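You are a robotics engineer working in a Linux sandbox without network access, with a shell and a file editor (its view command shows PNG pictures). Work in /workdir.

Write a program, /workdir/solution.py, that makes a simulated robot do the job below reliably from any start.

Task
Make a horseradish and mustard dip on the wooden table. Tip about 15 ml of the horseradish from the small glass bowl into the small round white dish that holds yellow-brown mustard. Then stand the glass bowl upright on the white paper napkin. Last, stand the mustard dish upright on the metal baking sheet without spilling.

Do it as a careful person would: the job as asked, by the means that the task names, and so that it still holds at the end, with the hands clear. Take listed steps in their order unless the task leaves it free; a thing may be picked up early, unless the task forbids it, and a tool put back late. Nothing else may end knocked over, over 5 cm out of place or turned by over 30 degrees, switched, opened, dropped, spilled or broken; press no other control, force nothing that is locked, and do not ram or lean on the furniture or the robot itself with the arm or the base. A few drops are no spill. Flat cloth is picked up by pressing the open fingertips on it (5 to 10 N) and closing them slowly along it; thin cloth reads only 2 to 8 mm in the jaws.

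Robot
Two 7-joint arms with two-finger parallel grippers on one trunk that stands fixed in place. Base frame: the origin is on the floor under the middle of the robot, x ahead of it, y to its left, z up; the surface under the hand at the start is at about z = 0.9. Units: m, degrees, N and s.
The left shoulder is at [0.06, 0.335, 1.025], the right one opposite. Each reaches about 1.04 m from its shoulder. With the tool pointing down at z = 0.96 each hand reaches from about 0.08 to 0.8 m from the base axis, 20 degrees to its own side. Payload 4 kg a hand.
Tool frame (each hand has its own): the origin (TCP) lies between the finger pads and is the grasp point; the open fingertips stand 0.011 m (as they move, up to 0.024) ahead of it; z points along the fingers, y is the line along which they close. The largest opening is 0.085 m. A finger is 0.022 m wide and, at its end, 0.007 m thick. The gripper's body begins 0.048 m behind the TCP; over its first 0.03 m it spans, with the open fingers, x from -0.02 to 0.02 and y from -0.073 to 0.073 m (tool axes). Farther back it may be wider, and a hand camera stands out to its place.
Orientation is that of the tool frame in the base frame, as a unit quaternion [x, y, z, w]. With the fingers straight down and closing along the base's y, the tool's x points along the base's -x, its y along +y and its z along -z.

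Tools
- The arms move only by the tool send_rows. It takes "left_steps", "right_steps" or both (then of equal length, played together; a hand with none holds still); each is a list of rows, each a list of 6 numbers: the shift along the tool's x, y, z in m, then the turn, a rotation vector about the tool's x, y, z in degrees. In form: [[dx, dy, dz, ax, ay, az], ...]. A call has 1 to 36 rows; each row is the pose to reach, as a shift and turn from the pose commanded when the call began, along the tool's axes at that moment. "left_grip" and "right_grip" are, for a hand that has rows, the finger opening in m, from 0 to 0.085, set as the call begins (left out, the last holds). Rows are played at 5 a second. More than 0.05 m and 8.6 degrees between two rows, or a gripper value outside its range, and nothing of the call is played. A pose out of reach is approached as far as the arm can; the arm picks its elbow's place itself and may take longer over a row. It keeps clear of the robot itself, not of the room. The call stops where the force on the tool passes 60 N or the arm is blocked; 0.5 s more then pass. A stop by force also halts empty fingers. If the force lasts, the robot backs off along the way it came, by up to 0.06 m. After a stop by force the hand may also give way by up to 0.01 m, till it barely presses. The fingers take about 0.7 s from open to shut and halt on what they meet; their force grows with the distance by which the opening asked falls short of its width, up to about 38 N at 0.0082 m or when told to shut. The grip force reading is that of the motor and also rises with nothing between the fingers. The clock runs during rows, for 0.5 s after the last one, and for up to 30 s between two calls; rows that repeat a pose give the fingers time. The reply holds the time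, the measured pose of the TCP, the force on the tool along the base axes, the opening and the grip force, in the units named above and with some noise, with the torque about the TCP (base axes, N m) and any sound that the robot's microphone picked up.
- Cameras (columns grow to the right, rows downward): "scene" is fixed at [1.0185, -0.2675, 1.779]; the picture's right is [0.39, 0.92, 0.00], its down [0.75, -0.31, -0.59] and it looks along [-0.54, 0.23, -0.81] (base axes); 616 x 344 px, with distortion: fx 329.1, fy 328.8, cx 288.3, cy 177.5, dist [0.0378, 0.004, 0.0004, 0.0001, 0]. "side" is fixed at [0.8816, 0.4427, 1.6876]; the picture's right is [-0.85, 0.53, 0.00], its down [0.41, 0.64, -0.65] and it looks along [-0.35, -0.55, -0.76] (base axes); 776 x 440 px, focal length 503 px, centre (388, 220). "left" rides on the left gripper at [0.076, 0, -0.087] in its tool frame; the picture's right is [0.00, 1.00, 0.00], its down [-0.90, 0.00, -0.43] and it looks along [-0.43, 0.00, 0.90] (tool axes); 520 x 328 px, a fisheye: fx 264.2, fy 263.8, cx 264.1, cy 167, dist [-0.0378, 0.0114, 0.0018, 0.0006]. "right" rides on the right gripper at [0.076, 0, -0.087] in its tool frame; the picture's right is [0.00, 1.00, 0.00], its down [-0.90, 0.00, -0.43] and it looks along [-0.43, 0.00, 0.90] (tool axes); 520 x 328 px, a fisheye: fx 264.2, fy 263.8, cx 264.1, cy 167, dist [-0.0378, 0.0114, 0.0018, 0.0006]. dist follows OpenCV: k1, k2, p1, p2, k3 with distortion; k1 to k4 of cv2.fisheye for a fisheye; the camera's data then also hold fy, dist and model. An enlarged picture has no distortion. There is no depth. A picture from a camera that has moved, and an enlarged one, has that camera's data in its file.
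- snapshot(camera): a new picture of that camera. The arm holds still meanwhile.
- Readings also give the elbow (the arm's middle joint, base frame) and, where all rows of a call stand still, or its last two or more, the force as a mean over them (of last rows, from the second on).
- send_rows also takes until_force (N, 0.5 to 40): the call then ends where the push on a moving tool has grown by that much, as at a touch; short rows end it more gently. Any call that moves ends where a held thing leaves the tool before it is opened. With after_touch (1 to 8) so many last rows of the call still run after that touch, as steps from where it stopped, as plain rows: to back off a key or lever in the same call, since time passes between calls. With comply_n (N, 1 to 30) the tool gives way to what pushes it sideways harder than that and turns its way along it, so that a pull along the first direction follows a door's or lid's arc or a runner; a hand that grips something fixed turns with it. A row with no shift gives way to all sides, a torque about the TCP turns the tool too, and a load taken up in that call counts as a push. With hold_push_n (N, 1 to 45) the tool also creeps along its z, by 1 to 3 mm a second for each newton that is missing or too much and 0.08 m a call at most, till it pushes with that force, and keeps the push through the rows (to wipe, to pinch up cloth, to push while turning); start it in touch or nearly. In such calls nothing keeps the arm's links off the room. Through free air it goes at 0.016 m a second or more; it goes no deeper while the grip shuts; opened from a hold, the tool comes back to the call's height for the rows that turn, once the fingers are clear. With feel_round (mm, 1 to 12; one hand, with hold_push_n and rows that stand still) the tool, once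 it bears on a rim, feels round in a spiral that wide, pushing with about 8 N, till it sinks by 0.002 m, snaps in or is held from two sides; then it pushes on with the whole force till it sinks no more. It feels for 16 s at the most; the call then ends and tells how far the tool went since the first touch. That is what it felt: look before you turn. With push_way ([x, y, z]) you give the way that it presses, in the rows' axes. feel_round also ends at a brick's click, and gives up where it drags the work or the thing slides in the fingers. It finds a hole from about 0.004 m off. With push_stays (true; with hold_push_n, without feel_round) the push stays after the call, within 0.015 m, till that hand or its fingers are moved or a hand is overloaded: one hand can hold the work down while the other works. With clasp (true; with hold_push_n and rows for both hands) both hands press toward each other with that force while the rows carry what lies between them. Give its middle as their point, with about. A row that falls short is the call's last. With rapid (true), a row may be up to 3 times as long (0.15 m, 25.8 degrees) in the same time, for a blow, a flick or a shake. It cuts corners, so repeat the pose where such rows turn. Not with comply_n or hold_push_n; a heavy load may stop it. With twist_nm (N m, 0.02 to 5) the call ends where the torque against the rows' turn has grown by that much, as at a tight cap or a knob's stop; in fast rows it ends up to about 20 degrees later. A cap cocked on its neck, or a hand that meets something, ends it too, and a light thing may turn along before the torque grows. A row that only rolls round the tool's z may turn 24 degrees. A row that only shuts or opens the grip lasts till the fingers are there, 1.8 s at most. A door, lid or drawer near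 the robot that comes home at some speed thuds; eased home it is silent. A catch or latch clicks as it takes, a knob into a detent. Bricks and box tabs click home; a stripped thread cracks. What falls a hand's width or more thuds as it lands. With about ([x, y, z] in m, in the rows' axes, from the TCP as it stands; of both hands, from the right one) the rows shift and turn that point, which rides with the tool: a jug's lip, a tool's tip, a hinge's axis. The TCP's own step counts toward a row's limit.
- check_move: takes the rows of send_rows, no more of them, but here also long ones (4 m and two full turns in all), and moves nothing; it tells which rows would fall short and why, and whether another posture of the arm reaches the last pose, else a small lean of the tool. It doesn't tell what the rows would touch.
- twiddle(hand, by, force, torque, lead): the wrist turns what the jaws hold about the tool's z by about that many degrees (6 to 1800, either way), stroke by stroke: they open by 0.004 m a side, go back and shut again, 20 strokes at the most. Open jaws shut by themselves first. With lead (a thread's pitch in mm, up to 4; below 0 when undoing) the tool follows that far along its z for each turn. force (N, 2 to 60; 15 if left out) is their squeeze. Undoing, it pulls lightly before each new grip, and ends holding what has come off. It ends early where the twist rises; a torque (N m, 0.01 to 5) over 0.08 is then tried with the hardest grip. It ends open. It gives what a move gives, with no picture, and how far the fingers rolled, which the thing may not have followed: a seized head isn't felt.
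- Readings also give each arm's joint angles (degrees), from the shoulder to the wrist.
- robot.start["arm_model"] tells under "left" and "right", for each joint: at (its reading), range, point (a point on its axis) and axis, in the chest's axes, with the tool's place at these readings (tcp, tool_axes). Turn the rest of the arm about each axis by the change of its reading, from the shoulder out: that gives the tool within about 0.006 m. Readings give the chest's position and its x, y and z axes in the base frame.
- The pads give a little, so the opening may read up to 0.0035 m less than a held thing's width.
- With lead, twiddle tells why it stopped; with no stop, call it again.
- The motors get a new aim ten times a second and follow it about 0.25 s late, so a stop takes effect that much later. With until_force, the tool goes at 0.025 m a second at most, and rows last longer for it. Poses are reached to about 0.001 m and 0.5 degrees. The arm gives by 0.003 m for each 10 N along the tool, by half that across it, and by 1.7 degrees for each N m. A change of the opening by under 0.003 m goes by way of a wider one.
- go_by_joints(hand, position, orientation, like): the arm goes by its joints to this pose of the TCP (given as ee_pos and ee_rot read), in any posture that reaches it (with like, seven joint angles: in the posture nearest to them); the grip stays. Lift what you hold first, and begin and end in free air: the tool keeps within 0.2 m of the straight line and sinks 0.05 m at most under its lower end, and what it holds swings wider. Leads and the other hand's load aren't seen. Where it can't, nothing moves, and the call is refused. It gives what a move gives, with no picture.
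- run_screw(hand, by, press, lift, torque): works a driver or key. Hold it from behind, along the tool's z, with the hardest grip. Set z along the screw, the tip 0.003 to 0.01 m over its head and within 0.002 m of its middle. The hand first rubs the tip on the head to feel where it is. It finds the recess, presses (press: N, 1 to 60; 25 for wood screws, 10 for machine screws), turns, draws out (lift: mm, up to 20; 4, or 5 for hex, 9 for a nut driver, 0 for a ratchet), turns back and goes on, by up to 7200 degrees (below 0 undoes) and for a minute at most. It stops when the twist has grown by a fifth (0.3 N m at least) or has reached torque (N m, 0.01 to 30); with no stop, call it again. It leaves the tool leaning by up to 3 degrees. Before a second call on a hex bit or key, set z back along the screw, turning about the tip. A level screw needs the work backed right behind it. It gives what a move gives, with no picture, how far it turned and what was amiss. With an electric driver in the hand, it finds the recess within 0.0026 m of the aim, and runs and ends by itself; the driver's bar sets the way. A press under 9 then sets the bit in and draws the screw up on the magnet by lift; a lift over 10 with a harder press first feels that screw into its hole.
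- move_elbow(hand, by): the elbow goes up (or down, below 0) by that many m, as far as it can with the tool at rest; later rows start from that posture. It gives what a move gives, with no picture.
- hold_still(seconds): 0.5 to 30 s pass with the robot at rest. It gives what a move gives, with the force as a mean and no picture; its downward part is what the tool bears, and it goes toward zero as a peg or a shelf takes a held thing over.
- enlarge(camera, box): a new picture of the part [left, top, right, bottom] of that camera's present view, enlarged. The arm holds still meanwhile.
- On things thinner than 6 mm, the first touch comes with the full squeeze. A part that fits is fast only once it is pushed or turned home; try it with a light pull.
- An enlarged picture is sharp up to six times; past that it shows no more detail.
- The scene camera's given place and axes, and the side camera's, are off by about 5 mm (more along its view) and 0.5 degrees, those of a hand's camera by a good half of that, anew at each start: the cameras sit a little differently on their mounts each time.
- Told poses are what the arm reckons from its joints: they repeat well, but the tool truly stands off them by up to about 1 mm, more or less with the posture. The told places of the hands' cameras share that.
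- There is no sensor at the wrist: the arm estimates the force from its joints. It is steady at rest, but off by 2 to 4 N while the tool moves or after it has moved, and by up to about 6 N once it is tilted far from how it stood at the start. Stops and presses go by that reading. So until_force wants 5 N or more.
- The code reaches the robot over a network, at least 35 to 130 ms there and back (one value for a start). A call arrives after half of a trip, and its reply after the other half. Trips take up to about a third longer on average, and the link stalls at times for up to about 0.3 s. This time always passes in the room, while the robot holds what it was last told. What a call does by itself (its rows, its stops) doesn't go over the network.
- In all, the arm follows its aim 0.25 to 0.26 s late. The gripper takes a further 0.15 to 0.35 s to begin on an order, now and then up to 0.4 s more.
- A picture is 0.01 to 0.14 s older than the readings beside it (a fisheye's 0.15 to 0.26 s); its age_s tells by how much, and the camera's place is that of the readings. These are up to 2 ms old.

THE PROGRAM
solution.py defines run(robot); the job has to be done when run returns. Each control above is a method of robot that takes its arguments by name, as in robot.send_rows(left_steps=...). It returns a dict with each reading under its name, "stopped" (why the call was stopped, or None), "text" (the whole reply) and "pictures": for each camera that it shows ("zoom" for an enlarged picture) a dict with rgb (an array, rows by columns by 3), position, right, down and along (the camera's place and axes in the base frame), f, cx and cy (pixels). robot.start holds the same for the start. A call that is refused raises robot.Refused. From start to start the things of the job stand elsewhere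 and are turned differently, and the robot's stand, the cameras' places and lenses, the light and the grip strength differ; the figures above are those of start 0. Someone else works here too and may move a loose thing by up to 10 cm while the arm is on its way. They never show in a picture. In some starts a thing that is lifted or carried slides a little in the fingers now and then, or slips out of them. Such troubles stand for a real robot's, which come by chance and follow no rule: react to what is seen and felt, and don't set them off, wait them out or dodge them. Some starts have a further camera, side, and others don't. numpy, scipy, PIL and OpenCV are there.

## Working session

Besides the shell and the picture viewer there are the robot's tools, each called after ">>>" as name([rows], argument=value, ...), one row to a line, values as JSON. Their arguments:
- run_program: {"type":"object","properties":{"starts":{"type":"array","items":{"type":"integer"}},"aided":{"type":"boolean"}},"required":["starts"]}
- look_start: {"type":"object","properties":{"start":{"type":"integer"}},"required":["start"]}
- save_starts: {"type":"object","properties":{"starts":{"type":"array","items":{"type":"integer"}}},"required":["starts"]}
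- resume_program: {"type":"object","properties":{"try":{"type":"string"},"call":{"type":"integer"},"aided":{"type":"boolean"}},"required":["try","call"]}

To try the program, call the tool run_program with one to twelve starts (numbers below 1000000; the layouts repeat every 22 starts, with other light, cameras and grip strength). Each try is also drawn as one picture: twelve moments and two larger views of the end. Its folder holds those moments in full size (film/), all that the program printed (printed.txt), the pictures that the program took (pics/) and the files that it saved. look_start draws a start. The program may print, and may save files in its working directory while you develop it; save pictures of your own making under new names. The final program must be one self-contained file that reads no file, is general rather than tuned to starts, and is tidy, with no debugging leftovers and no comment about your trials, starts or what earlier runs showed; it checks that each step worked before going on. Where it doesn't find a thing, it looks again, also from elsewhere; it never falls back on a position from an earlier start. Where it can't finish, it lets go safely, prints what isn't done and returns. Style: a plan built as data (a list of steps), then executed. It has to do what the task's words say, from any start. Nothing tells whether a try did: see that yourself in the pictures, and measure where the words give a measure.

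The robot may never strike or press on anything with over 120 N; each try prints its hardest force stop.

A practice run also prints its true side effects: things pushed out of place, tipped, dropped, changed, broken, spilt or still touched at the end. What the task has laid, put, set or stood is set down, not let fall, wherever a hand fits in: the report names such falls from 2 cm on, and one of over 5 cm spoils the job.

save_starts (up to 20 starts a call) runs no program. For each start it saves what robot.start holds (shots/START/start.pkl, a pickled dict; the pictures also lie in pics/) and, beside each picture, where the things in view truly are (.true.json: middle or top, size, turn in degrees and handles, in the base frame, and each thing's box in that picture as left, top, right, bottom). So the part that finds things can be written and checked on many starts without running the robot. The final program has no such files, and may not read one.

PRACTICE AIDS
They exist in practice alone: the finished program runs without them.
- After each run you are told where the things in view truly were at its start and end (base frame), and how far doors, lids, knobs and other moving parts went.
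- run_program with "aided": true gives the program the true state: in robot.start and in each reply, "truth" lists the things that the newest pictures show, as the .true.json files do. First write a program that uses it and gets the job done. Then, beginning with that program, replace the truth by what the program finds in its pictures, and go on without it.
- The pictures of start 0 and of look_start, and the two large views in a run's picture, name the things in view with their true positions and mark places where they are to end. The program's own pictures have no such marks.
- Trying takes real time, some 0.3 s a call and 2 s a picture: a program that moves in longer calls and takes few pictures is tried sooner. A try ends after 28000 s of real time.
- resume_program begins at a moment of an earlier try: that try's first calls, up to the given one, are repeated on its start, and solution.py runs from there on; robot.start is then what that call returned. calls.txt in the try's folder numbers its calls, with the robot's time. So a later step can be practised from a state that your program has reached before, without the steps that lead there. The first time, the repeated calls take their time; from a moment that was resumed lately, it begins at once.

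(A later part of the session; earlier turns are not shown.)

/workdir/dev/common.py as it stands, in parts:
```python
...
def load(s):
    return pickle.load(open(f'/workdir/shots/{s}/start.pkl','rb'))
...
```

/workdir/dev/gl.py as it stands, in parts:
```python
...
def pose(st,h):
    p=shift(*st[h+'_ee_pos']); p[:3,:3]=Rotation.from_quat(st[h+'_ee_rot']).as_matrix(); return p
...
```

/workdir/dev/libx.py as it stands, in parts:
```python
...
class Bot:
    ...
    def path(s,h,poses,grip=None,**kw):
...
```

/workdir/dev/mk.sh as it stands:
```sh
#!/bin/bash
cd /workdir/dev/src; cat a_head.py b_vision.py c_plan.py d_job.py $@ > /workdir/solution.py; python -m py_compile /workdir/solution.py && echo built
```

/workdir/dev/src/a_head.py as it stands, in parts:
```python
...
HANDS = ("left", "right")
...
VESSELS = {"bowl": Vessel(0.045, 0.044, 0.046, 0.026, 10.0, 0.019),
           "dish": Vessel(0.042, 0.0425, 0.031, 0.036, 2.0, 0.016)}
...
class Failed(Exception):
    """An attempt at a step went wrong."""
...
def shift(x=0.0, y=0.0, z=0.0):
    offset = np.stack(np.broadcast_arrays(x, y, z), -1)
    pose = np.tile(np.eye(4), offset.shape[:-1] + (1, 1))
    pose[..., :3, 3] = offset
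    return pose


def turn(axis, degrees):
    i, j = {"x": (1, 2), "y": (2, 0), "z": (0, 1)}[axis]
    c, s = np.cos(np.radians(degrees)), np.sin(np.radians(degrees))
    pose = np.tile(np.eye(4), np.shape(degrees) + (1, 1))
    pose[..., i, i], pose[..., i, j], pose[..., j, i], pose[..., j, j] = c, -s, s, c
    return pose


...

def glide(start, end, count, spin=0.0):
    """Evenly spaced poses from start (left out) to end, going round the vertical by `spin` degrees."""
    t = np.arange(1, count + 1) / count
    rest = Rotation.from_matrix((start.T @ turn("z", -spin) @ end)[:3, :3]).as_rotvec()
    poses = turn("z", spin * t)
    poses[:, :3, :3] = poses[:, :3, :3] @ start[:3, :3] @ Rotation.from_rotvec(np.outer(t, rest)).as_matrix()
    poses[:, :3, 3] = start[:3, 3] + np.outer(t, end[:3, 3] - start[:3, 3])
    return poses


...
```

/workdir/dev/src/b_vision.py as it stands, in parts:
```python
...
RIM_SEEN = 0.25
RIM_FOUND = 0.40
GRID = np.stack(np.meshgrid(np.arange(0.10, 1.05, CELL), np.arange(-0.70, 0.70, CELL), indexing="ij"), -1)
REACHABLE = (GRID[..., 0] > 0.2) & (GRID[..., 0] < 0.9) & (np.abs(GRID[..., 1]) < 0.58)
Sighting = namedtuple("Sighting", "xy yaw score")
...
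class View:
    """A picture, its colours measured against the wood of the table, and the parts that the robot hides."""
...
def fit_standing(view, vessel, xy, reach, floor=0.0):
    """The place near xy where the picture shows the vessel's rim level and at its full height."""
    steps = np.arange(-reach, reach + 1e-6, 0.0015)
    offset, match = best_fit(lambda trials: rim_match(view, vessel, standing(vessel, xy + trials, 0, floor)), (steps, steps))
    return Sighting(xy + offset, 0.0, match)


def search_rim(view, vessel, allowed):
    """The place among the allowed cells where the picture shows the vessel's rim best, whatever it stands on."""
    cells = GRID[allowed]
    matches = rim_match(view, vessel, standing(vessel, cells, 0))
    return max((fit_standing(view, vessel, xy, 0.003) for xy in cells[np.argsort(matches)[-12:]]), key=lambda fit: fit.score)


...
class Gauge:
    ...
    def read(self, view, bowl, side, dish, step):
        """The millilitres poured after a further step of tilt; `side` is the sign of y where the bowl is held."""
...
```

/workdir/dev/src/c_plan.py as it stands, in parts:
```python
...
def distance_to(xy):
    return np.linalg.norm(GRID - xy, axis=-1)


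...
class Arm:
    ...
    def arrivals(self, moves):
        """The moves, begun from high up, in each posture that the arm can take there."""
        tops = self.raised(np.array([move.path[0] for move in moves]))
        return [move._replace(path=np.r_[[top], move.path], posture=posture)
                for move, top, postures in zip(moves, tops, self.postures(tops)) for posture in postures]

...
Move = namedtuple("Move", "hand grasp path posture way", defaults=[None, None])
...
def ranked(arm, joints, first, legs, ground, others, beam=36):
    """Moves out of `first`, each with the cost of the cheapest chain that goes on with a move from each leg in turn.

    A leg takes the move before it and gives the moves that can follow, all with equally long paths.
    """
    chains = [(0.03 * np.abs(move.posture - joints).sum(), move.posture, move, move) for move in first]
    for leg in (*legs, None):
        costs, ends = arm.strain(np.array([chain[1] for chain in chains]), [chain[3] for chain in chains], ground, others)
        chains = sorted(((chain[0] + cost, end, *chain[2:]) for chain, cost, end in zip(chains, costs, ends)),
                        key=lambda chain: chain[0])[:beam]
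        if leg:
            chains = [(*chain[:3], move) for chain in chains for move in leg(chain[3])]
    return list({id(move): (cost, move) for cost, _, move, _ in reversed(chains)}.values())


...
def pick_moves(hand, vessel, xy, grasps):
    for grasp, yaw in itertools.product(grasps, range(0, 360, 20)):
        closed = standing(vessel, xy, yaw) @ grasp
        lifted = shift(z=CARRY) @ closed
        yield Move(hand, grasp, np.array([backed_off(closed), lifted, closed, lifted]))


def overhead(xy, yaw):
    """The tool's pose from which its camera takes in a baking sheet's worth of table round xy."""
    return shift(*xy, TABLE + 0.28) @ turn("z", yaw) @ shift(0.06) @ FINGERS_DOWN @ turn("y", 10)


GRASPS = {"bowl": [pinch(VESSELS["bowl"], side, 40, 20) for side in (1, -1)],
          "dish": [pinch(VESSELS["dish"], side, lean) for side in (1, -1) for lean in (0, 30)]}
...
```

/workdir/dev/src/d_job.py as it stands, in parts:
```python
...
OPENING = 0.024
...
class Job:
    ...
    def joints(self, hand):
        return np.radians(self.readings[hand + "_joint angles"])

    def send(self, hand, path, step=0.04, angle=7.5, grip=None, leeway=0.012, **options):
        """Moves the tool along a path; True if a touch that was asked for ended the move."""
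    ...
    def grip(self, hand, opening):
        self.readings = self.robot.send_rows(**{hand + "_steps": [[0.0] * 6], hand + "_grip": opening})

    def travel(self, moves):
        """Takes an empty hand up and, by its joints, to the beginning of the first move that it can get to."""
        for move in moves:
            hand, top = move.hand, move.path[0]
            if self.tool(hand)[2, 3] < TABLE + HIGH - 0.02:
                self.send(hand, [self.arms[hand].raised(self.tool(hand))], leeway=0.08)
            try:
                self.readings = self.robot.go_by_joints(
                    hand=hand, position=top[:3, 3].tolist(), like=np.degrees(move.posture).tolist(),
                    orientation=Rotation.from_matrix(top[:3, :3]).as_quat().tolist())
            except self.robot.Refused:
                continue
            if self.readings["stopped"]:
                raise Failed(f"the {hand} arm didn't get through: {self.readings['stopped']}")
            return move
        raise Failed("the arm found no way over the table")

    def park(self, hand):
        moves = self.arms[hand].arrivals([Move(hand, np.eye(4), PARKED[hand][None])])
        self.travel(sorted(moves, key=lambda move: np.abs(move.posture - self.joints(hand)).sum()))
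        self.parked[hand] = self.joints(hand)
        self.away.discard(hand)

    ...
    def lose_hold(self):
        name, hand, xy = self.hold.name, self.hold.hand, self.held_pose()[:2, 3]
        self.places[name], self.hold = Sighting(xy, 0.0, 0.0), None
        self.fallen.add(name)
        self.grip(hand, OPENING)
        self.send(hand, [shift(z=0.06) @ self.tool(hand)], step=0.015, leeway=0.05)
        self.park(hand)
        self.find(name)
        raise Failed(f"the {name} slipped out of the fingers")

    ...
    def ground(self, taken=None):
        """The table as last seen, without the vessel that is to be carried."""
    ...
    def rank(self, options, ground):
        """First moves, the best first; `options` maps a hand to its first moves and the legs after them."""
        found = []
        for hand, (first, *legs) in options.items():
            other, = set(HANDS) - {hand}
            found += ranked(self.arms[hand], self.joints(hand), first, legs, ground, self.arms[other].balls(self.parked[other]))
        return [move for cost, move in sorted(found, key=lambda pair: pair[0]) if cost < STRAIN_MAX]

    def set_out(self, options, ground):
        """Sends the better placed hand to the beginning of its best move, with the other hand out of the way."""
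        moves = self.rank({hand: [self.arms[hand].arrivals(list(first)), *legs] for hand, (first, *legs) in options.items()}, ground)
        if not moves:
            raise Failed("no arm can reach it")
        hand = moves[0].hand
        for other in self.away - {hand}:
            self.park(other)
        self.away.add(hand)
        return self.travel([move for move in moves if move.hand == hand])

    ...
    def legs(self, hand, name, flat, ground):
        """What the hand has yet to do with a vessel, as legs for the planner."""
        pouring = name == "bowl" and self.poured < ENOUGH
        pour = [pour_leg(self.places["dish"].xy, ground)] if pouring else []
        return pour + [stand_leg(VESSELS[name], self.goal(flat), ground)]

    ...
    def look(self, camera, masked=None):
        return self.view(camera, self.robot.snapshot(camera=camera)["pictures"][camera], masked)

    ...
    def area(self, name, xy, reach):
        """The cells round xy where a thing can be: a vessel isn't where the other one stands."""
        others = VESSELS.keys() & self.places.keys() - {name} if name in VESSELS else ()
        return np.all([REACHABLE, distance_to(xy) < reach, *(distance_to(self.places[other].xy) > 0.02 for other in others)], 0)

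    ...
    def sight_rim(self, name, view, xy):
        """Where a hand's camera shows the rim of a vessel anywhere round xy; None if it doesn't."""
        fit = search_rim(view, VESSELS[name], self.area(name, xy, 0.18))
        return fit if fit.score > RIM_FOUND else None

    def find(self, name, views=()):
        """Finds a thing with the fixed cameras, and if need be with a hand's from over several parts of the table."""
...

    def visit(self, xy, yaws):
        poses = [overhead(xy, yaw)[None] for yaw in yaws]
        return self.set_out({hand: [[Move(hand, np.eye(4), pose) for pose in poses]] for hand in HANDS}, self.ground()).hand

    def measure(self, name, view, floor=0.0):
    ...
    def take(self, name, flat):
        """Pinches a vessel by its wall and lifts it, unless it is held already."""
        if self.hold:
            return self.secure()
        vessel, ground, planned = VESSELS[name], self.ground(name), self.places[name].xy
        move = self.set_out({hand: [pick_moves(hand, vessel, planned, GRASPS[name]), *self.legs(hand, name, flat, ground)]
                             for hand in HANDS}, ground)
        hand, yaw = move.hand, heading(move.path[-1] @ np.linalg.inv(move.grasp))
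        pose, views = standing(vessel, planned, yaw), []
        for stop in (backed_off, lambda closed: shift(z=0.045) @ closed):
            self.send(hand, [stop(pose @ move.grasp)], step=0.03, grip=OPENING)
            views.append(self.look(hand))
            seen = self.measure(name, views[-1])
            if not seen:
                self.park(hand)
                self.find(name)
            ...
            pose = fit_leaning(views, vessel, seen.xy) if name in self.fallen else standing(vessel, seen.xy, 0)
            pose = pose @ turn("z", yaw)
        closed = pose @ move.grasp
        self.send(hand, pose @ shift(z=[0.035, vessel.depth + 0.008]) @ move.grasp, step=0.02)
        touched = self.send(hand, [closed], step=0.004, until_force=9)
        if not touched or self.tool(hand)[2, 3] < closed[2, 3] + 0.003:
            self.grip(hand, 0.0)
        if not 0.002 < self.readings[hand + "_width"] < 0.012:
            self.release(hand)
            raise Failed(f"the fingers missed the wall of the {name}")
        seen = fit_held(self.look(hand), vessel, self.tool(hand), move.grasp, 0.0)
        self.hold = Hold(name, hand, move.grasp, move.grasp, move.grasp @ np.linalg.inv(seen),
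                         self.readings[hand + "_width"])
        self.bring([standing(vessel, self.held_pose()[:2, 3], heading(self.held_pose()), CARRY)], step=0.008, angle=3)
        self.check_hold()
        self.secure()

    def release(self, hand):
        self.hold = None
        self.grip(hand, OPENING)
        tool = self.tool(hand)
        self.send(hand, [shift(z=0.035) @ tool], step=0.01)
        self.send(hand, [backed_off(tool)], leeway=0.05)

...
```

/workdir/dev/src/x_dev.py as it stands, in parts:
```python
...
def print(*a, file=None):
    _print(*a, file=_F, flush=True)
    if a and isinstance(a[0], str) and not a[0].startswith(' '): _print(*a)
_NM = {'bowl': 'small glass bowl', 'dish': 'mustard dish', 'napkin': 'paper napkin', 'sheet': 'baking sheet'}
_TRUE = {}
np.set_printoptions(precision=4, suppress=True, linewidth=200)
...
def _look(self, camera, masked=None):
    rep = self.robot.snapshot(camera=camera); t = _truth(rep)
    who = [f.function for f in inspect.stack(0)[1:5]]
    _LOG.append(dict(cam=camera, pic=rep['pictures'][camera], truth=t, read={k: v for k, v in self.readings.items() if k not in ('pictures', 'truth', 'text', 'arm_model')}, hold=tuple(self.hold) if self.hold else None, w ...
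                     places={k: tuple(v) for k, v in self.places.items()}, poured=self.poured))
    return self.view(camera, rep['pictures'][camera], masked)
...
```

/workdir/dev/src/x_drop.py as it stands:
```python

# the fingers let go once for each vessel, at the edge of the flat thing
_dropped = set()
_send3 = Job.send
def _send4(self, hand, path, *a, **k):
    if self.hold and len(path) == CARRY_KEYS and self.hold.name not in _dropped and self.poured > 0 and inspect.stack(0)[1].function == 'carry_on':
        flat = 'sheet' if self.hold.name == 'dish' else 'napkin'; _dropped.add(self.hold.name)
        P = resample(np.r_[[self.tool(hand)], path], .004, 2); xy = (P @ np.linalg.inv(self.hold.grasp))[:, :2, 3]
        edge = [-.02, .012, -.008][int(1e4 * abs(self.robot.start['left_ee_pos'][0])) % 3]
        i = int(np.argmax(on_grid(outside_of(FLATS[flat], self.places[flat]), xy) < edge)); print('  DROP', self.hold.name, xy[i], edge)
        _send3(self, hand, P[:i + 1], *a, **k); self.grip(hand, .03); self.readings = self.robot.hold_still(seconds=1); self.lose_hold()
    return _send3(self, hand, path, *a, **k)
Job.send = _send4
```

>>> run_program(starts=[2,7,9,15], aided=true)

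```text
start 2: the program ran to its end; ended at 283 s after 179 calls; force stops 0; side effects: spoon was pushed out of place; picture: runs/029_start2/film.png
truly, at the start (base frame, m): small glass bowl middle [0.383, 0.275, 0.923], turned -148.0 degrees; mustard dish middle [0.374, -0.083, 0.915], turned -77.0 degrees; paper napkin middle [0.658, 0.168, 0.901], its own corners [[0.569, 0.2, 0.9], [0.65, 0.074, 0.9], [0.65, 0.074, 0.901], [0.569, 0.2, 0.901]], 54% lying open; baking sheet top [0.555, -0.279, 0.904], turned 1.0 degrees; baking sheet middle [0.555, -0.279, 0.909], turned 1.0 degrees; teaspoon middle [0.562, -0.314, 0.911], turned -89.0 degrees; spoon middle [0.667, -0.23, 0.951], turned -88.0 degrees
truly, at the end (base frame, m): small glass bowl middle [0.661, 0.174, 0.924], turned 153.0 degrees; mustard dish middle [0.471, -0.254, 0.919], turned 35.0 degrees; paper napkin middle [0.658, 0.168, 0.901], its own corners [[0.569, 0.2, 0.9], [0.65, 0.074, 0.9], [0.65, 0.074, 0.901], [0.569, 0.2, 0.901]], 54% lying open; baking sheet top [0.563, -0.275, 0.904], turned 2.0 degrees; tongs middle [0.405, 0.805, 0.915], turned -90.0 degrees; teaspoon middle [0.573, -0.31, 0.911], turned -87.0 degrees; whisk middle [0.48, 0.8, 0.927], turned -90.0 degrees; small ramekin middle [0.645, 0.675, 0.923], turned -90.0 degrees; baking sheet middle [0.563, -0.275, 0.909], turned 2.0 degrees; lid middle [0.675, 0.78, 1.021], turned -80.0 degrees; fork middle [0.69, 0.595, 0.911], turned -4.0 degrees; rectangular dish middle [0.723, 0.452, 0.934], turned -90.0 degrees
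stand the glass bowl on the napkin: the bowl slipped out of the fingers
stand the mustard dish on the baking sheet: the dish slipped out of the fingers

start 7: the program ran to its end; ended at 419 s after 230 calls; force stops 0; side effects: none; picture: runs/029_start7/film.png
truly, at the start (base frame, m): small glass bowl middle [0.425, 0.336, 0.923], turned -105.0 degrees; mustard dish middle [0.482, 0.005, 0.915], turned 12.0 degrees; paper napkin middle [0.658, 0.218, 0.901], its own corners [[0.569, 0.25, 0.9], [0.65, 0.124, 0.9], [0.65, 0.124, 0.901], [0.569, 0.25, 0.901]], 54% lying open; baking sheet top [0.555, -0.208, 0.904], turned 1.0 degrees; baking sheet middle [0.555, -0.208, 0.909], turned 1.0 degrees; teaspoon middle [0.562, -0.243, 0.911], turned -89.0 degrees; spoon middle [0.667, -0.159, 0.952], turned -88.0 degrees
truly, at the end (base frame, m): small glass bowl middle [0.663, 0.225, 0.924], turned -160.0 degrees; mustard dish middle [0.461, -0.193, 0.919], turned -72.0 degrees; paper napkin middle [0.658, 0.218, 0.901], its own corners [[0.569, 0.25, 0.9], [0.65, 0.124, 0.9], [0.651, 0.124, 0.901], [0.569, 0.25, 0.901]], 54% lying open; baking sheet top [0.56, -0.206, 0.904], turned 1.0 degrees; tongs middle [0.405, 0.855, 0.915], turned -90.0 degrees; teaspoon middle [0.569, -0.24, 0.911], turned -87.0 degrees; small ramekin middle [0.645, 0.725, 0.923], turned -90.0 degrees; whisk middle [0.48, 0.85, 0.927], turned -90.0 degrees; rectangular dish middle [0.723, 0.502, 0.934], turned -90.0 degrees
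tip about 15 ml of horseradish into the mustard dish: the bowl slipped out of the fingers
tip about 15 ml of horseradish into the mustard dish: the bowl has slid in the fingers
stand the glass bowl on the napkin: the bowl slipped out of the fingers
stand the glass bowl on the napkin: the bowl slipped out of the fingers
stand the mustard dish on the baking sheet: the dish slipped out of the fingers
stand the mustard dish on the baking sheet: the dish slipped out of the fingers

start 9: the program ran to its end; ended at 238 s after 158 calls; force stops 0; side effects: none; picture: runs/029_start9/film.png
truly, at the start (base frame, m): small glass bowl middle [0.533, 0.273, 0.923], turned 81.0 degrees; mustard dish middle [0.629, 0.053, 0.915], turned 11.0 degrees; paper napkin middle [0.708, 0.218, 0.901], its own corners [[0.619, 0.25, 0.9], [0.7, 0.124, 0.9], [0.7, 0.124, 0.901], [0.619, 0.25, 0.901]], 54% lying open; baking sheet top [0.52, -0.177, 0.904], turned 1.0 degrees; baking sheet middle [0.52, -0.177, 0.909], turned 1.0 degrees; teaspoon middle [0.526, -0.212, 0.911], turned -89.0 degrees; spoon middle [0.628, -0.127, 0.954], turned -88.0 degrees
truly, at the end (base frame, m): small glass bowl middle [0.709, 0.22, 0.924], turned 54.0 degrees; mustard dish middle [0.433, -0.196, 0.919], turned -81.0 degrees; paper napkin middle [0.708, 0.218, 0.901], its own corners [[0.619, 0.25, 0.9], [0.7, 0.124, 0.9], [0.7, 0.124, 0.901], [0.619, 0.25, 0.901]], 54% lying open; baking sheet top [0.524, -0.175, 0.904], turned 2.0 degrees; tongs middle [0.455, 0.855, 0.915], turned -90.0 degrees; teaspoon middle [0.533, -0.21, 0.911], turned -88.0 degrees
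stand the glass bowl on the napkin: the bowl slipped out of the fingers
stand the mustard dish on the baking sheet: the dish slipped out of the fingers

start 15: the program ran to its end; ended at 321 s after 195 calls; force stops 0; side effects: none; picture: runs/029_start15/film.png
truly, at the start (base frame, m): small glass bowl middle [0.534, 0.341, 0.923], turned -22.0 degrees; mustard dish middle [0.492, 0.079, 0.915], turned 32.0 degrees; paper napkin middle [0.708, 0.168, 0.901], its own corners [[0.619, 0.2, 0.9], [0.7, 0.074, 0.9], [0.7, 0.074, 0.901], [0.619, 0.2, 0.901]], 54% lying open; baking sheet top [0.519, -0.229, 0.904], turned 0.0 degrees; spoon middle [0.611, -0.182, 0.95], turned -88.0 degrees; baking sheet middle [0.519, -0.229, 0.909], turned 0.0 degrees; teaspoon middle [0.525, -0.264, 0.911], turned -90.0 degrees
truly, at the end (base frame, m): small glass bowl middle [0.653, 0.2, 0.924], turned -13.0 degrees; mustard dish middle [0.489, 0.079, 0.915], turned 31.0 degrees; paper napkin middle [0.708, 0.168, 0.901], its own corners [[0.619, 0.2, 0.9], [0.701, 0.074, 0.9], [0.701, 0.074, 0.901], [0.619, 0.2, 0.901]], 54% lying open; baking sheet top [0.519, -0.229, 0.904], turned 0.0 degrees; tongs middle [0.455, 0.805, 0.915], turned -90.0 degrees; teaspoon middle [0.525, -0.264, 0.911], turned -90.0 degrees; whisk middle [0.53, 0.8, 0.927], turned -90.0 degrees; baking sheet middle [0.519, -0.229, 0.909], turned 0.0 degrees; small ramekin middle [0.695, 0.675, 0.923], turned -90.0 degrees
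stand the glass bowl on the napkin: the bowl slipped out of the fingers
stand the glass bowl on the napkin: the fingers missed the wall of the bowl
stand the glass bowl on the napkin: the fingers missed the wall of the bowl
stand the glass bowl on the napkin: the fingers missed the wall of the bowl
stand the glass bowl on the napkin: the fingers missed the wall of the bowl
stand the glass bowl on the napkin: the fingers missed the wall of the bowl
stand the glass bowl on the napkin: the fingers missed the wall of the bowl
stand the glass bowl on the napkin: the fingers missed the wall of the bowl
stand the glass bowl on the napkin: the fingers missed the wall of the bowl
stand the glass bowl on the napkin: the fingers missed the wall of the bowl
Not done: stand the glass bowl on the napkin; find a free spot on the baking sheet; stand the mustard dish on the baking sheet
```

```bash
cd /workdir; grep -n -A32 DROP runs/029_start15/dev.txt | cut -c1-190; echo; grep -n -A40 "DROP dish" runs/029_start2/dev.txt | cut -c1-190
```

```text
69:  DROP bowl [0.6562 0.1868] -0.02
70-  t130 travel right side 0 [-11.5, 16.2, 59.0, 80.6, 149.1, -109.7, -43.8] (0.0s)
71-  t130 sight bowl x2 None (0.2s)
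72-  t130 rank cost [0.37, 259.36] n 12 (0.0s)
73-  t137 travel left side 0 [29.1, 29.5, 29.2, 45.2, -13.2, 98.1, -7.4] (0.0s)
74-  t137 sight_rim bowl xy [0.4991 0.0864] yaw 0 score 0.57 err [-154. -114.] (0.3s)
75-stand the glass bowl on the napkin: the bowl slipped out of the fingers
76-  t137 rank cost [1.66, 1.64] n 39 (0.7s)
77-  t146 travel left side 0 [-10.0, 16.6, 61.2, 80.9, -31.3, 109.9, 136.8] (0.0s)
78-  t150 travel right side -1 [55.0, 18.5, 50.5, 84.9, 124.4, -80.9, -75.0] (0.0s)
79-  t152 sight bowl x1 None (0.1s)
80-  t152 measure bowl xy [0.4901 0.0727] yaw 0 score 0.44 err [-163. -127.] (0.2s)
81-  t154 sight bowl x1 None (0.1s)
82-  t154 measure bowl xy [0.4848 0.0753] yaw 0 score 0.34 err [-168. -125.] (0.2s)
83-   guarded False dz -0.0005 [-0.9, 0.6, 0.0]
84-stand the glass bowl on the napkin: the fingers missed the wall of the bowl
85-  t165 rank cost [1.63, 1.59] n 36 (0.7s)
86-  t169 travel right side 1 [38.4, 26.3, 39.2, 71.8, 122.5, -88.2, -103.7] (0.0s)
87-  t171 sight bowl x1 None (0.1s)
88-  t171 measure bowl xy [0.4931 0.0728] yaw 0 score 0.50 err [-160. -127.] (0.2s)
89-  t174 sight bowl x1 None (0.1s)
90-  t174 measure bowl xy [0.499  0.0768] yaw 0 score 0.37 err [-154. -123.] (0.2s)
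91-   guarded False dz 0.0007 [-0.1, 0.8, -1.5]
92-stand the glass bowl on the napkin: the fingers missed the wall of the bowl
93-  t184 rank cost [1.63, 1.57] n 38 (0.7s)
94-  t188 travel right side 1 [37.0, 28.4, 39.1, 68.7, 121.6, -89.3, -104.2] (0.0s)
95-  t190 sight bowl x1 None (0.1s)
96-  t190 measure bowl xy [0.4947 0.0723] yaw 0 score 0.51 err [-158. -128.] (0.2s)
97-  t192 sight bowl x1 None (0.1s)
98-  t192 measure bowl xy [0.4907 0.0745] yaw 0 score 0.36 err [-162. -125.] (0.2s)
99-   guarded False dz 0.0004 [0.0, 0.4, -0.1]
100-stand the glass bowl on the napkin: the fingers missed the wall of the bowl
101-  t202 rank cost [1.63, 1.58] n 36 (0.6s)

126:  DROP dish [ 0.4719 -0.1662] -0.02
127-  t228 travel right side 0 [-93.4, 19.5, -57.3, 78.2, -7.7, 98.5, 106.0] (0.0s)
128-  t228 sight dish x2 None (0.1s)
129-  t228 rank cost [0.67, 0.1] n 44 (0.0s)
130-  t234 travel right side 0 [-43.9, 15.0, -77.0, 77.0, 12.2, 89.6, 14.4] (0.0s)
131-  t234 sight_rim dish xy [ 0.4797 -0.182 ] yaw 0 score 0.72 err [-0. -5.] (0.3s)
132-stand the mustard dish on the baking sheet: the dish slipped out of the fingers
133-  t234 rank cost [1.99, 2.05] n 37 (0.7s)
134-  t241 travel right side 0 [-93.0, 19.7, -57.3, 77.8, -7.4, 98.6, 105.6] (0.0s)
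135-  t247 travel left side -1 [19.7, 33.2, -31.6, 53.6, -2.0, 73.7, 36.3] (0.0s)
136-  t249 sight dish x1 None (0.1s)
137-  t249 measure dish xy [ 0.4773 -0.1779] yaw 0 score 0.81 err [-4.  0.] (0.1s)
138-  t251 sight dish x1 None (0.1s)
139-  t251 measure dish xy [ 0.476  -0.1753] yaw 0 score 0.50 err [-6.  3.] (0.1s)
140-   guarded False dz -0.0004 [-0.6, -0.6, 2.1]
141-   [67] hold t259 w0.0089 dish 0.72 change [0. 0. 0.] 0 deg, tilt 0 true 11  true-believed [ 0. -2. 11.]
142-  t259 rank cost [0.87] n 6 (0.0s)
143-  t262 carry_on None joints [47.9, 38.4, -6.7, 71.2, 5.8, 40.8, -6.1] off [ 0.  0.  0. -0.  0.  0. -0.] (0.1s)
144-   [68] hold t262 w0.0089 dish 0.72 change [ 0. -0.  0.] 0 deg, tilt 0 true 11  true-believed [ 1. -3. 11.]
145-  t262 sight sheet x1 xy [ 0.556 -0.276] yaw 0 score 0.87 err [-7. -1.] (1.1s)
146-   guarded True dz 0.0016 [0.4, 0.6, 2.1]
147-  t273 set_down  (0.1s)
148-  t273 sight dish x1 None (0.0s)
149-  t273 measure dish xy [ 0.4671 -0.2547] yaw 0 score 0.75 err [-4. -1.] (0.1s)
150-  t273 sight sheet x1 xy [ 0.556 -0.276] yaw 0 score 0.83 err [-7. -1.] (1.0s)
151-  t283 travel left side 0 [-93.3, 19.2, -56.8, 78.3, -7.9, 98.3, 106.2] (0.0s)
```

View /workdir/runs/029_start2/film.png

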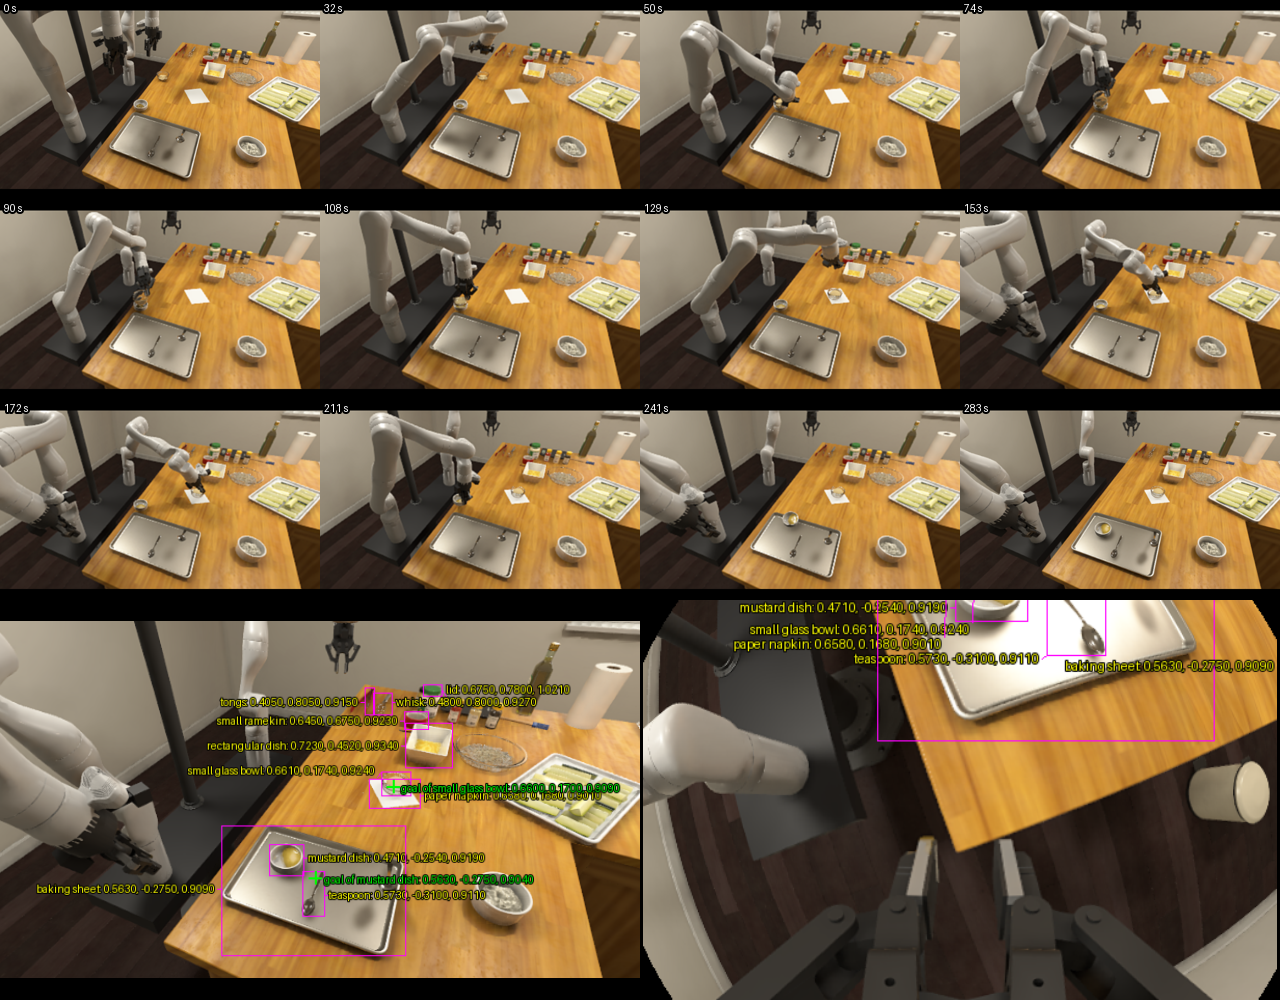

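```bash
cd /workdir/dev; cat lv.py; cat > t5.py <<'E'
import sys,pickle,time; sys.path.insert(0,'/workdir')
exec(''.join(open('src/'+f).read() for f in ('a_head.py','b_vision.py','c_plan.py','d_job.py')))
for r in ('029_start15','029_start2','029_start7','029_start9','028_start14','026_start1','025_start34'):
    L=pickle.load(open(f'/workdir/runs/{r}/log.pkl','rb'))
    for i,e in enumerate(L):
        if e['cam'] in HANDS and 'find' in e['who'][:1]:
            v=View(e['pic'])
            for n in VESSELS:
                if n in e['truth']:
                    xy=np.array(e['truth'][n]['centre'][:2]); f=fit_standing(v,VESSELS[n],xy,0.006)
                    print(r,i,n,'true',xy,'fit',f.xy.round(3),round(f.score,2),'believed',e['places'][n][0].round(3))
E
python t5.py
```

```text
# lv.py RUN '[log indices]' ncols width
from gl import *
(dd,L),=runs([sys.argv[1]]); W=int(sys.argv[4]) if len(sys.argv)>4 else 440; ims=[]
for i in eval(sys.argv[2]):
    l=L[i]; im=l['pic']['rgb']; im=cv2.resize(im,(W,int(W*im.shape[0]/im.shape[1])),interpolation=cv2.INTER_AREA).copy()
    cv2.putText(im,f"{i} {l['cam']} {l['who'][0]}/{l['who'][1]}",(4,14),0,.45,(255,0,255),1); ims.append(im)
save('sheet.png',grid(ims,int(sys.argv[3])))
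029_start15 35 bowl true [0.653 0.2  ] fit [0.649 0.199] 0.42 believed [0.656 0.187]
029_start15 35 dish true [0.492 0.079] fit [0.498 0.086] 0.47 believed [0.495 0.077]
029_start2 44 bowl true [0.648 0.142] fit [0.643 0.138] 0.55 believed [0.631 0.144]
029_start2 44 dish true [ 0.374 -0.083] fit [ 0.374 -0.087] 0.16 believed [ 0.375 -0.086]
029_start2 63 bowl true [0.661 0.174] fit [0.655 0.168] 0.0 believed [0.66  0.168]
029_start2 63 dish true [ 0.48  -0.177] fit [ 0.48  -0.182] 0.72 believed [ 0.472 -0.166]
029_start7 43 bowl true [0.679 0.152] fit [0.676 0.152] 0.48 believed [0.656 0.16 ]
029_start7 43 dish true [0.482 0.005] fit [0.49 0.01] 0.42 believed [0.477 0.005]
029_start7 50 bowl true [0.685 0.137] fit [0.682 0.135] 0.4 believed [0.684 0.144]
029_start7 50 dish true [0.482 0.005] fit [ 0.477 -0.001] 0.58 believed [0.477 0.005]
029_start7 74 bowl true [0.663 0.225] fit [0.657 0.219] 0.0 believed [0.665 0.219]
029_start7 74 dish true [ 0.451 -0.103] fit [ 0.451 -0.103] 0.69 believed [ 0.461 -0.096]
026_start1 69 bowl true [0.665 0.272] fit [0.659 0.266] 0.0 believed [0.661 0.273]
026_start1 69 dish true [ 0.474 -0.198] fit [ 0.471 -0.198] 0.7 believed [ 0.475 -0.226]
```

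```bash
cd /workdir/dev; cat > t6.py <<'E'
import sys,pickle,time,glob; sys.path.insert(0,'/workdir')
exec(''.join(open('src/'+f).read() for f in ('a_head.py','b_vision.py','c_plan.py','d_job.py')))
res={}
for r in sorted(glob.glob('/workdir/runs/02[5689]_*')):
    L=pickle.load(open(f'{r}/log.pkl','rb')); prev=None
    for i,e in enumerate(L):
        w=e['who'][0]
        first = w!=prev; prev=w
        if e['cam'] in HANDS and w in('find','take','stand') and not e['hold'] and first:
            v=View(e['pic'])
            for n in VESSELS:
                if n in e['truth']:
                    xy=np.array(e['truth'][n]['centre'][:2]); 
                    if np.linalg.norm(xy-np.array(e['read'][e['cam']+'_ee_pos'][:2]))>.17: continue
                    o=[k for k in VESSELS if k!=n][0]; oxy=np.array(e['truth'][o]['centre'][:2]) if o in e['truth'] else e['places'][o][0]
                    a=REACHABLE&(distance_to(xy)<.18)&(distance_to(oxy)>.05)
                    f=search_rim(v,VESSELS[n],a); g=search_rim(v,VESSELS[n],a&(distance_to(xy)>.035))
                    res.setdefault((n,w),[]).append((round(f.score,2),round(1000*np.linalg.norm(f.xy-xy)),round(g.score,2),round(1000*np.linalg.norm(g.xy-xy))))
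for k,v in res.items():
    v=np.array(v); print(k,len(v),'true min/med',v[:,0].min(),np.median(v[:,0]),'err max',v[:,1].max(),'false max',np.sort(v[:,2])[-4:], v[np.argsort(v[:,2])[-4:],3]); print(v[np.argsort(v[:,0])[:4]].tolist())
E
python t6.py
```

```text
('bowl', 'take') 28 true min/med 0.29 0.605 err max 9.0 false max [0.28 0.29 0.29 0.35] [ 73.  53. 108. 114.]
[[0.29, 9.0, 0.24, 165.0], [0.39, 4.0, 0.35, 114.0], [0.49, 6.0, 0.26, 92.0], [0.49, 4.0, 0.25, 77.0]]
('bowl', 'stand') 11 true min/med 0.52 0.57 err max 6.0 false max [0.27 0.31 0.32 0.33] [177. 180. 176. 186.]
[[0.52, 3.0, 0.25, 88.0], [0.54, 5.0, 0.23, 159.0], [0.54, 4.0, 0.26, 120.0], [0.54, 6.0, 0.33, 186.0]]
('dish', 'take') 23 true min/med 0.22 0.79 err max 169.0 false max [0.3  0.3  0.3  0.34] [116.  95. 125. 160.]
[[0.22, 169.0, 0.22, 169.0], [0.26, 85.0, 0.26, 85.0], [0.57, 0.0, 0.3, 125.0], [0.63, 8.0, 0.24, 132.0]]
('dish', 'stand') 13 true min/med 0.25 0.76 err max 142.0 false max [0.3  0.31 0.31 0.32] [ 78.  77. 113. 135.]
[[0.25, 50.0, 0.25, 50.0], [0.27, 142.0, 0.27, 142.0], [0.59, 3.0, 0.32, 135.0], [0.68, 7.0, 0.29, 122.0]]
('dish', 'find') 4 true min/med 0.47 0.695 err max 10.0 false max [0.21 0.25 0.25 0.26] [140. 146. 158.  78.]
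[[0.47, 10.0, 0.21, 140.0], [0.69, 1.0, 0.25, 158.0], [0.7, 3.0, 0.25, 146.0], [0.72, 5.0, 0.26, 78.0]]
('bowl', 'find') 4 true min/med 0.4 0.44999999999999996 err max 6.0 false max [0.21 0.21 0.25 0.25] [ 41. 104.  86.  87.]
[[0.4, 3.0, 0.21, 104.0], [0.42, 4.0, 0.25, 86.0], [0.48, 3.0, 0.25, 87.0], [0.55, 6.0, 0.21, 41.0]]
```

```bash
cd /workdir/dev; cp -r src src_029; python - <<'E'
import re
def sub(f,a,b):
    s=open('src/'+f).read(); assert s.count(a)==1,(f,a,s.count(a)); open('src/'+f,'w').write(s.replace(a,b))
sub('b_vision.py','RIM_FOUND = 0.40','RIM_FOUND = 0.36')
sub('c_plan.py','''    chains = [(0.03 * np.abs(move.posture - joints).sum(), move.posture, move, move) for move in first]
''','''    changes = [np.abs(move.posture - joints).sum() for move in first]
    chains = [(0.03 * change + 0.6 * (change > 0), move.posture, move, move) for change, move in zip(changes, first)]
''')
sub('a_head.py','''def glide(start, end, count, spin=0.0):
    """Evenly spaced poses from start (left out) to end, going round the vertical by `spin` degrees."""
    t = np.arange(1, count + 1) / count
    rest = Rotation.from_matrix((start.T @ turn("z", -spin) @ end)[:3, :3]).as_rotvec()
    poses = turn("z", spin * t)
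    poses[:, :3, :3] = poses[:, :3, :3] @ start[:3, :3] @ Rotation.from_rotvec(np.outer(t, rest)).as_matrix()
    poses[:, :3, 3] = start[:3, 3] + np.outer(t, end[:3, 3] - start[:3, 3])
    return poses
''','''def within(pose, other, distance, degrees):
    cosine = (np.sum(pose[:3, :3] * other[:3, :3]) - 1) / 2
    return np.linalg.norm((pose - other)[:3, 3]) < distance and cosine > np.cos(np.radians(degrees))
''')
sub('d_job.py','''            hand, top = move.hand, move.path[0]
''','''            hand, top = move.hand, move.path[0]
            if within(self.tool(hand), top, 0.003, 2):
                return move
''')
sub('d_job.py','''        self.places[name], self.hold = Sighting(xy, 0.0, 0.0), None
        self.fallen.add(name)
        self.grip(hand, OPENING)
        self.send(hand, [shift(z=0.06) @ self.tool(hand)], step=0.015, leeway=0.05)
        self.park(hand)
        self.find(name)
''','''        self.places[name] = Sighting(xy, 0.0, 0.0)
        self.fallen.add(name)
        self.release(hand)
        self.find_again(name, hand)
''')
sub('d_job.py','''    def set_out(self, options, ground):
        """Sends the better placed hand to the beginning of its best move, with the other hand out of the way."""
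        moves = self.rank({hand: [self.arms[hand].arrivals(list(first)), *legs] for hand, (first, *legs) in options.items()}, ground)
''','''    def beginnings(self, hand, moves):
        """The moves as begun from high up, and those close to the hand also as begun from where it is."""
        moves, tool = list(moves), self.tool(hand)
        return self.arms[hand].arrivals(moves) + [move._replace(path=np.r_[[tool], move.path], posture=self.joints(hand))
                                                  for move in moves if within(tool, move.path[0], 0.11, 65)]

    def set_out(self, options, ground):
        """Sends the better placed hand to the beginning of its best move, with the other hand out of the way."""
        moves = self.rank({hand: [self.beginnings(hand, first), *legs] for hand, (first, *legs) in options.items()}, ground)
''')
sub('d_job.py','''distance_to(self.places[other].xy) > 0.02 for''','''distance_to(self.places[other].xy) > 0.05 for''')
sub('d_job.py','''    def visit(self, xy, yaws):
        poses = [overhead(xy, yaw)[None] for yaw in yaws]
        return self.set_out({hand: [[Move(hand, np.eye(4), pose) for pose in poses]] for hand in HANDS}, self.ground()).hand
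''','''    def find_again(self, name, hand):
        """Finds a vessel that isn't where it was: from where the hand is, or else with the hand out of the way."""
        sighting = self.sight_rim(name, self.look(hand), self.places[name].xy)
        if sighting:
            self.places[name] = sighting
        else:
            self.park(hand)
            self.find(name)

    def visit(self, xy, yaws):
        """Takes a hand to where its camera looks down on xy, and tells which."""
        poses = [overhead(xy, yaw)[None] for yaw in yaws]
        move = self.set_out({hand: [[Move(hand, np.eye(4), pose) for pose in poses]] for hand in HANDS}, self.ground())
        if not within(self.tool(move.hand), move.path[-1], 0.02, 5):
            self.send(move.hand, move.path[-1:], leeway=0.1)
        return move.hand
''')
sub('d_job.py','''                self.park(hand)
                self.find(name)
                raise Failed(f"the {name} wasn't where it had been seen")''','''                self.find_again(name, hand)
                raise Failed(f"the {name} wasn't where it had been seen")''')
sub('d_job.py','''            self.release(hand)
            raise Failed(f"the fingers missed''','''            self.release(hand)
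            self.park(hand)
            self.find(name)
            raise Failed(f"the fingers missed''')
E
grep -n "glide\|def visit" -r src/*.py; grep -n "def arrivals" -A6 src/c_plan.py
```

```text
src/d_job.py:230:    def visit(self, xy, yaws):
137:    def arrivals(self, moves):
138-        """The moves, begun from high up, in each posture that the arm can take there."""
139-        tops = self.raised(np.array([move.path[0] for move in moves]))
140-        return [move._replace(path=np.r_[[top], move.path], posture=posture)
141-                for move, top, postures in zip(moves, tops, self.postures(tops)) for posture in postures]
142-
143-    def balls(self, joints):
```

```bash
cd /workdir/dev; python - <<'E'
def sub(f,a,b):
    s=open('src/'+f).read(); assert s.count(a)==1,(f,a,s.count(a)); open('src/'+f,'w').write(s.replace(a,b))
sub('d_job.py','''        moves = self.rank({hand: [self.beginnings(hand, first), *legs] for hand, (first, *legs) in options.items()}, ground)
''','''        moves = self.rank(options, ground)
''')
sub('d_job.py','''        poses = [overhead(xy, yaw)[None] for yaw in yaws]
        move = self.set_out({hand: [[Move(hand, np.eye(4), pose) for pose in poses]] for hand in HANDS}, self.ground())
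        if not within(self.tool(move.hand), move.path[-1], 0.02, 5):
            self.send(move.hand, move.path[-1:], leeway=0.1)
        return move.hand
''','''        options = {hand: [arm.arrivals([Move(hand, np.eye(4), overhead(xy, yaw)[None]) for yaw in yaws])]
                   for hand, arm in self.arms.items()}
        return self.set_out(options, self.ground()).hand
''')
sub('d_job.py','''        move = self.set_out({hand: [pick_moves(hand, vessel, planned, GRASPS[name]), *self.legs(hand, name, flat, ground)]
                             for hand in HANDS}, ground)
''','''        move = self.set_out({hand: [self.beginnings(hand, pick_moves(hand, vessel, planned, GRASPS[name])),
                                    *self.legs(hand, name, flat, ground)] for hand in HANDS}, ground)
''')
sub('d_job.py','''            self.release(hand)
            self.park(hand)
''','''            self.fallen.add(name)
            self.release(hand)
            self.park(hand)
''')
s=open('src/d_job.py').read().replace('self.fallen','self.askew'); open('src/d_job.py','w').write(s)
s=open('src/x_dev.py').read()
s=s.replace("'sheet': 'baking sheet'}","'sheet': 'baking sheet', 'spoon': 'spoon'}").replace("""    who = [f""","""    if 'spoon' in t and (not _SP or np.linalg.norm(np.subtract(t['spoon']['centre'], _SP[-1])) > .003): _SP.append(t['spoon']['centre']); print('   spoon t%.0f' % self.readings['time_s'], _SP[-1])
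    who = [f""").replace("_TRUE = {}","_TRUE = {}; _SP = []")
open('src/x_dev.py','w').write(s)
E
cd ..; dev/mk.sh x_dev.py x_drop.py
```

```text
built
```

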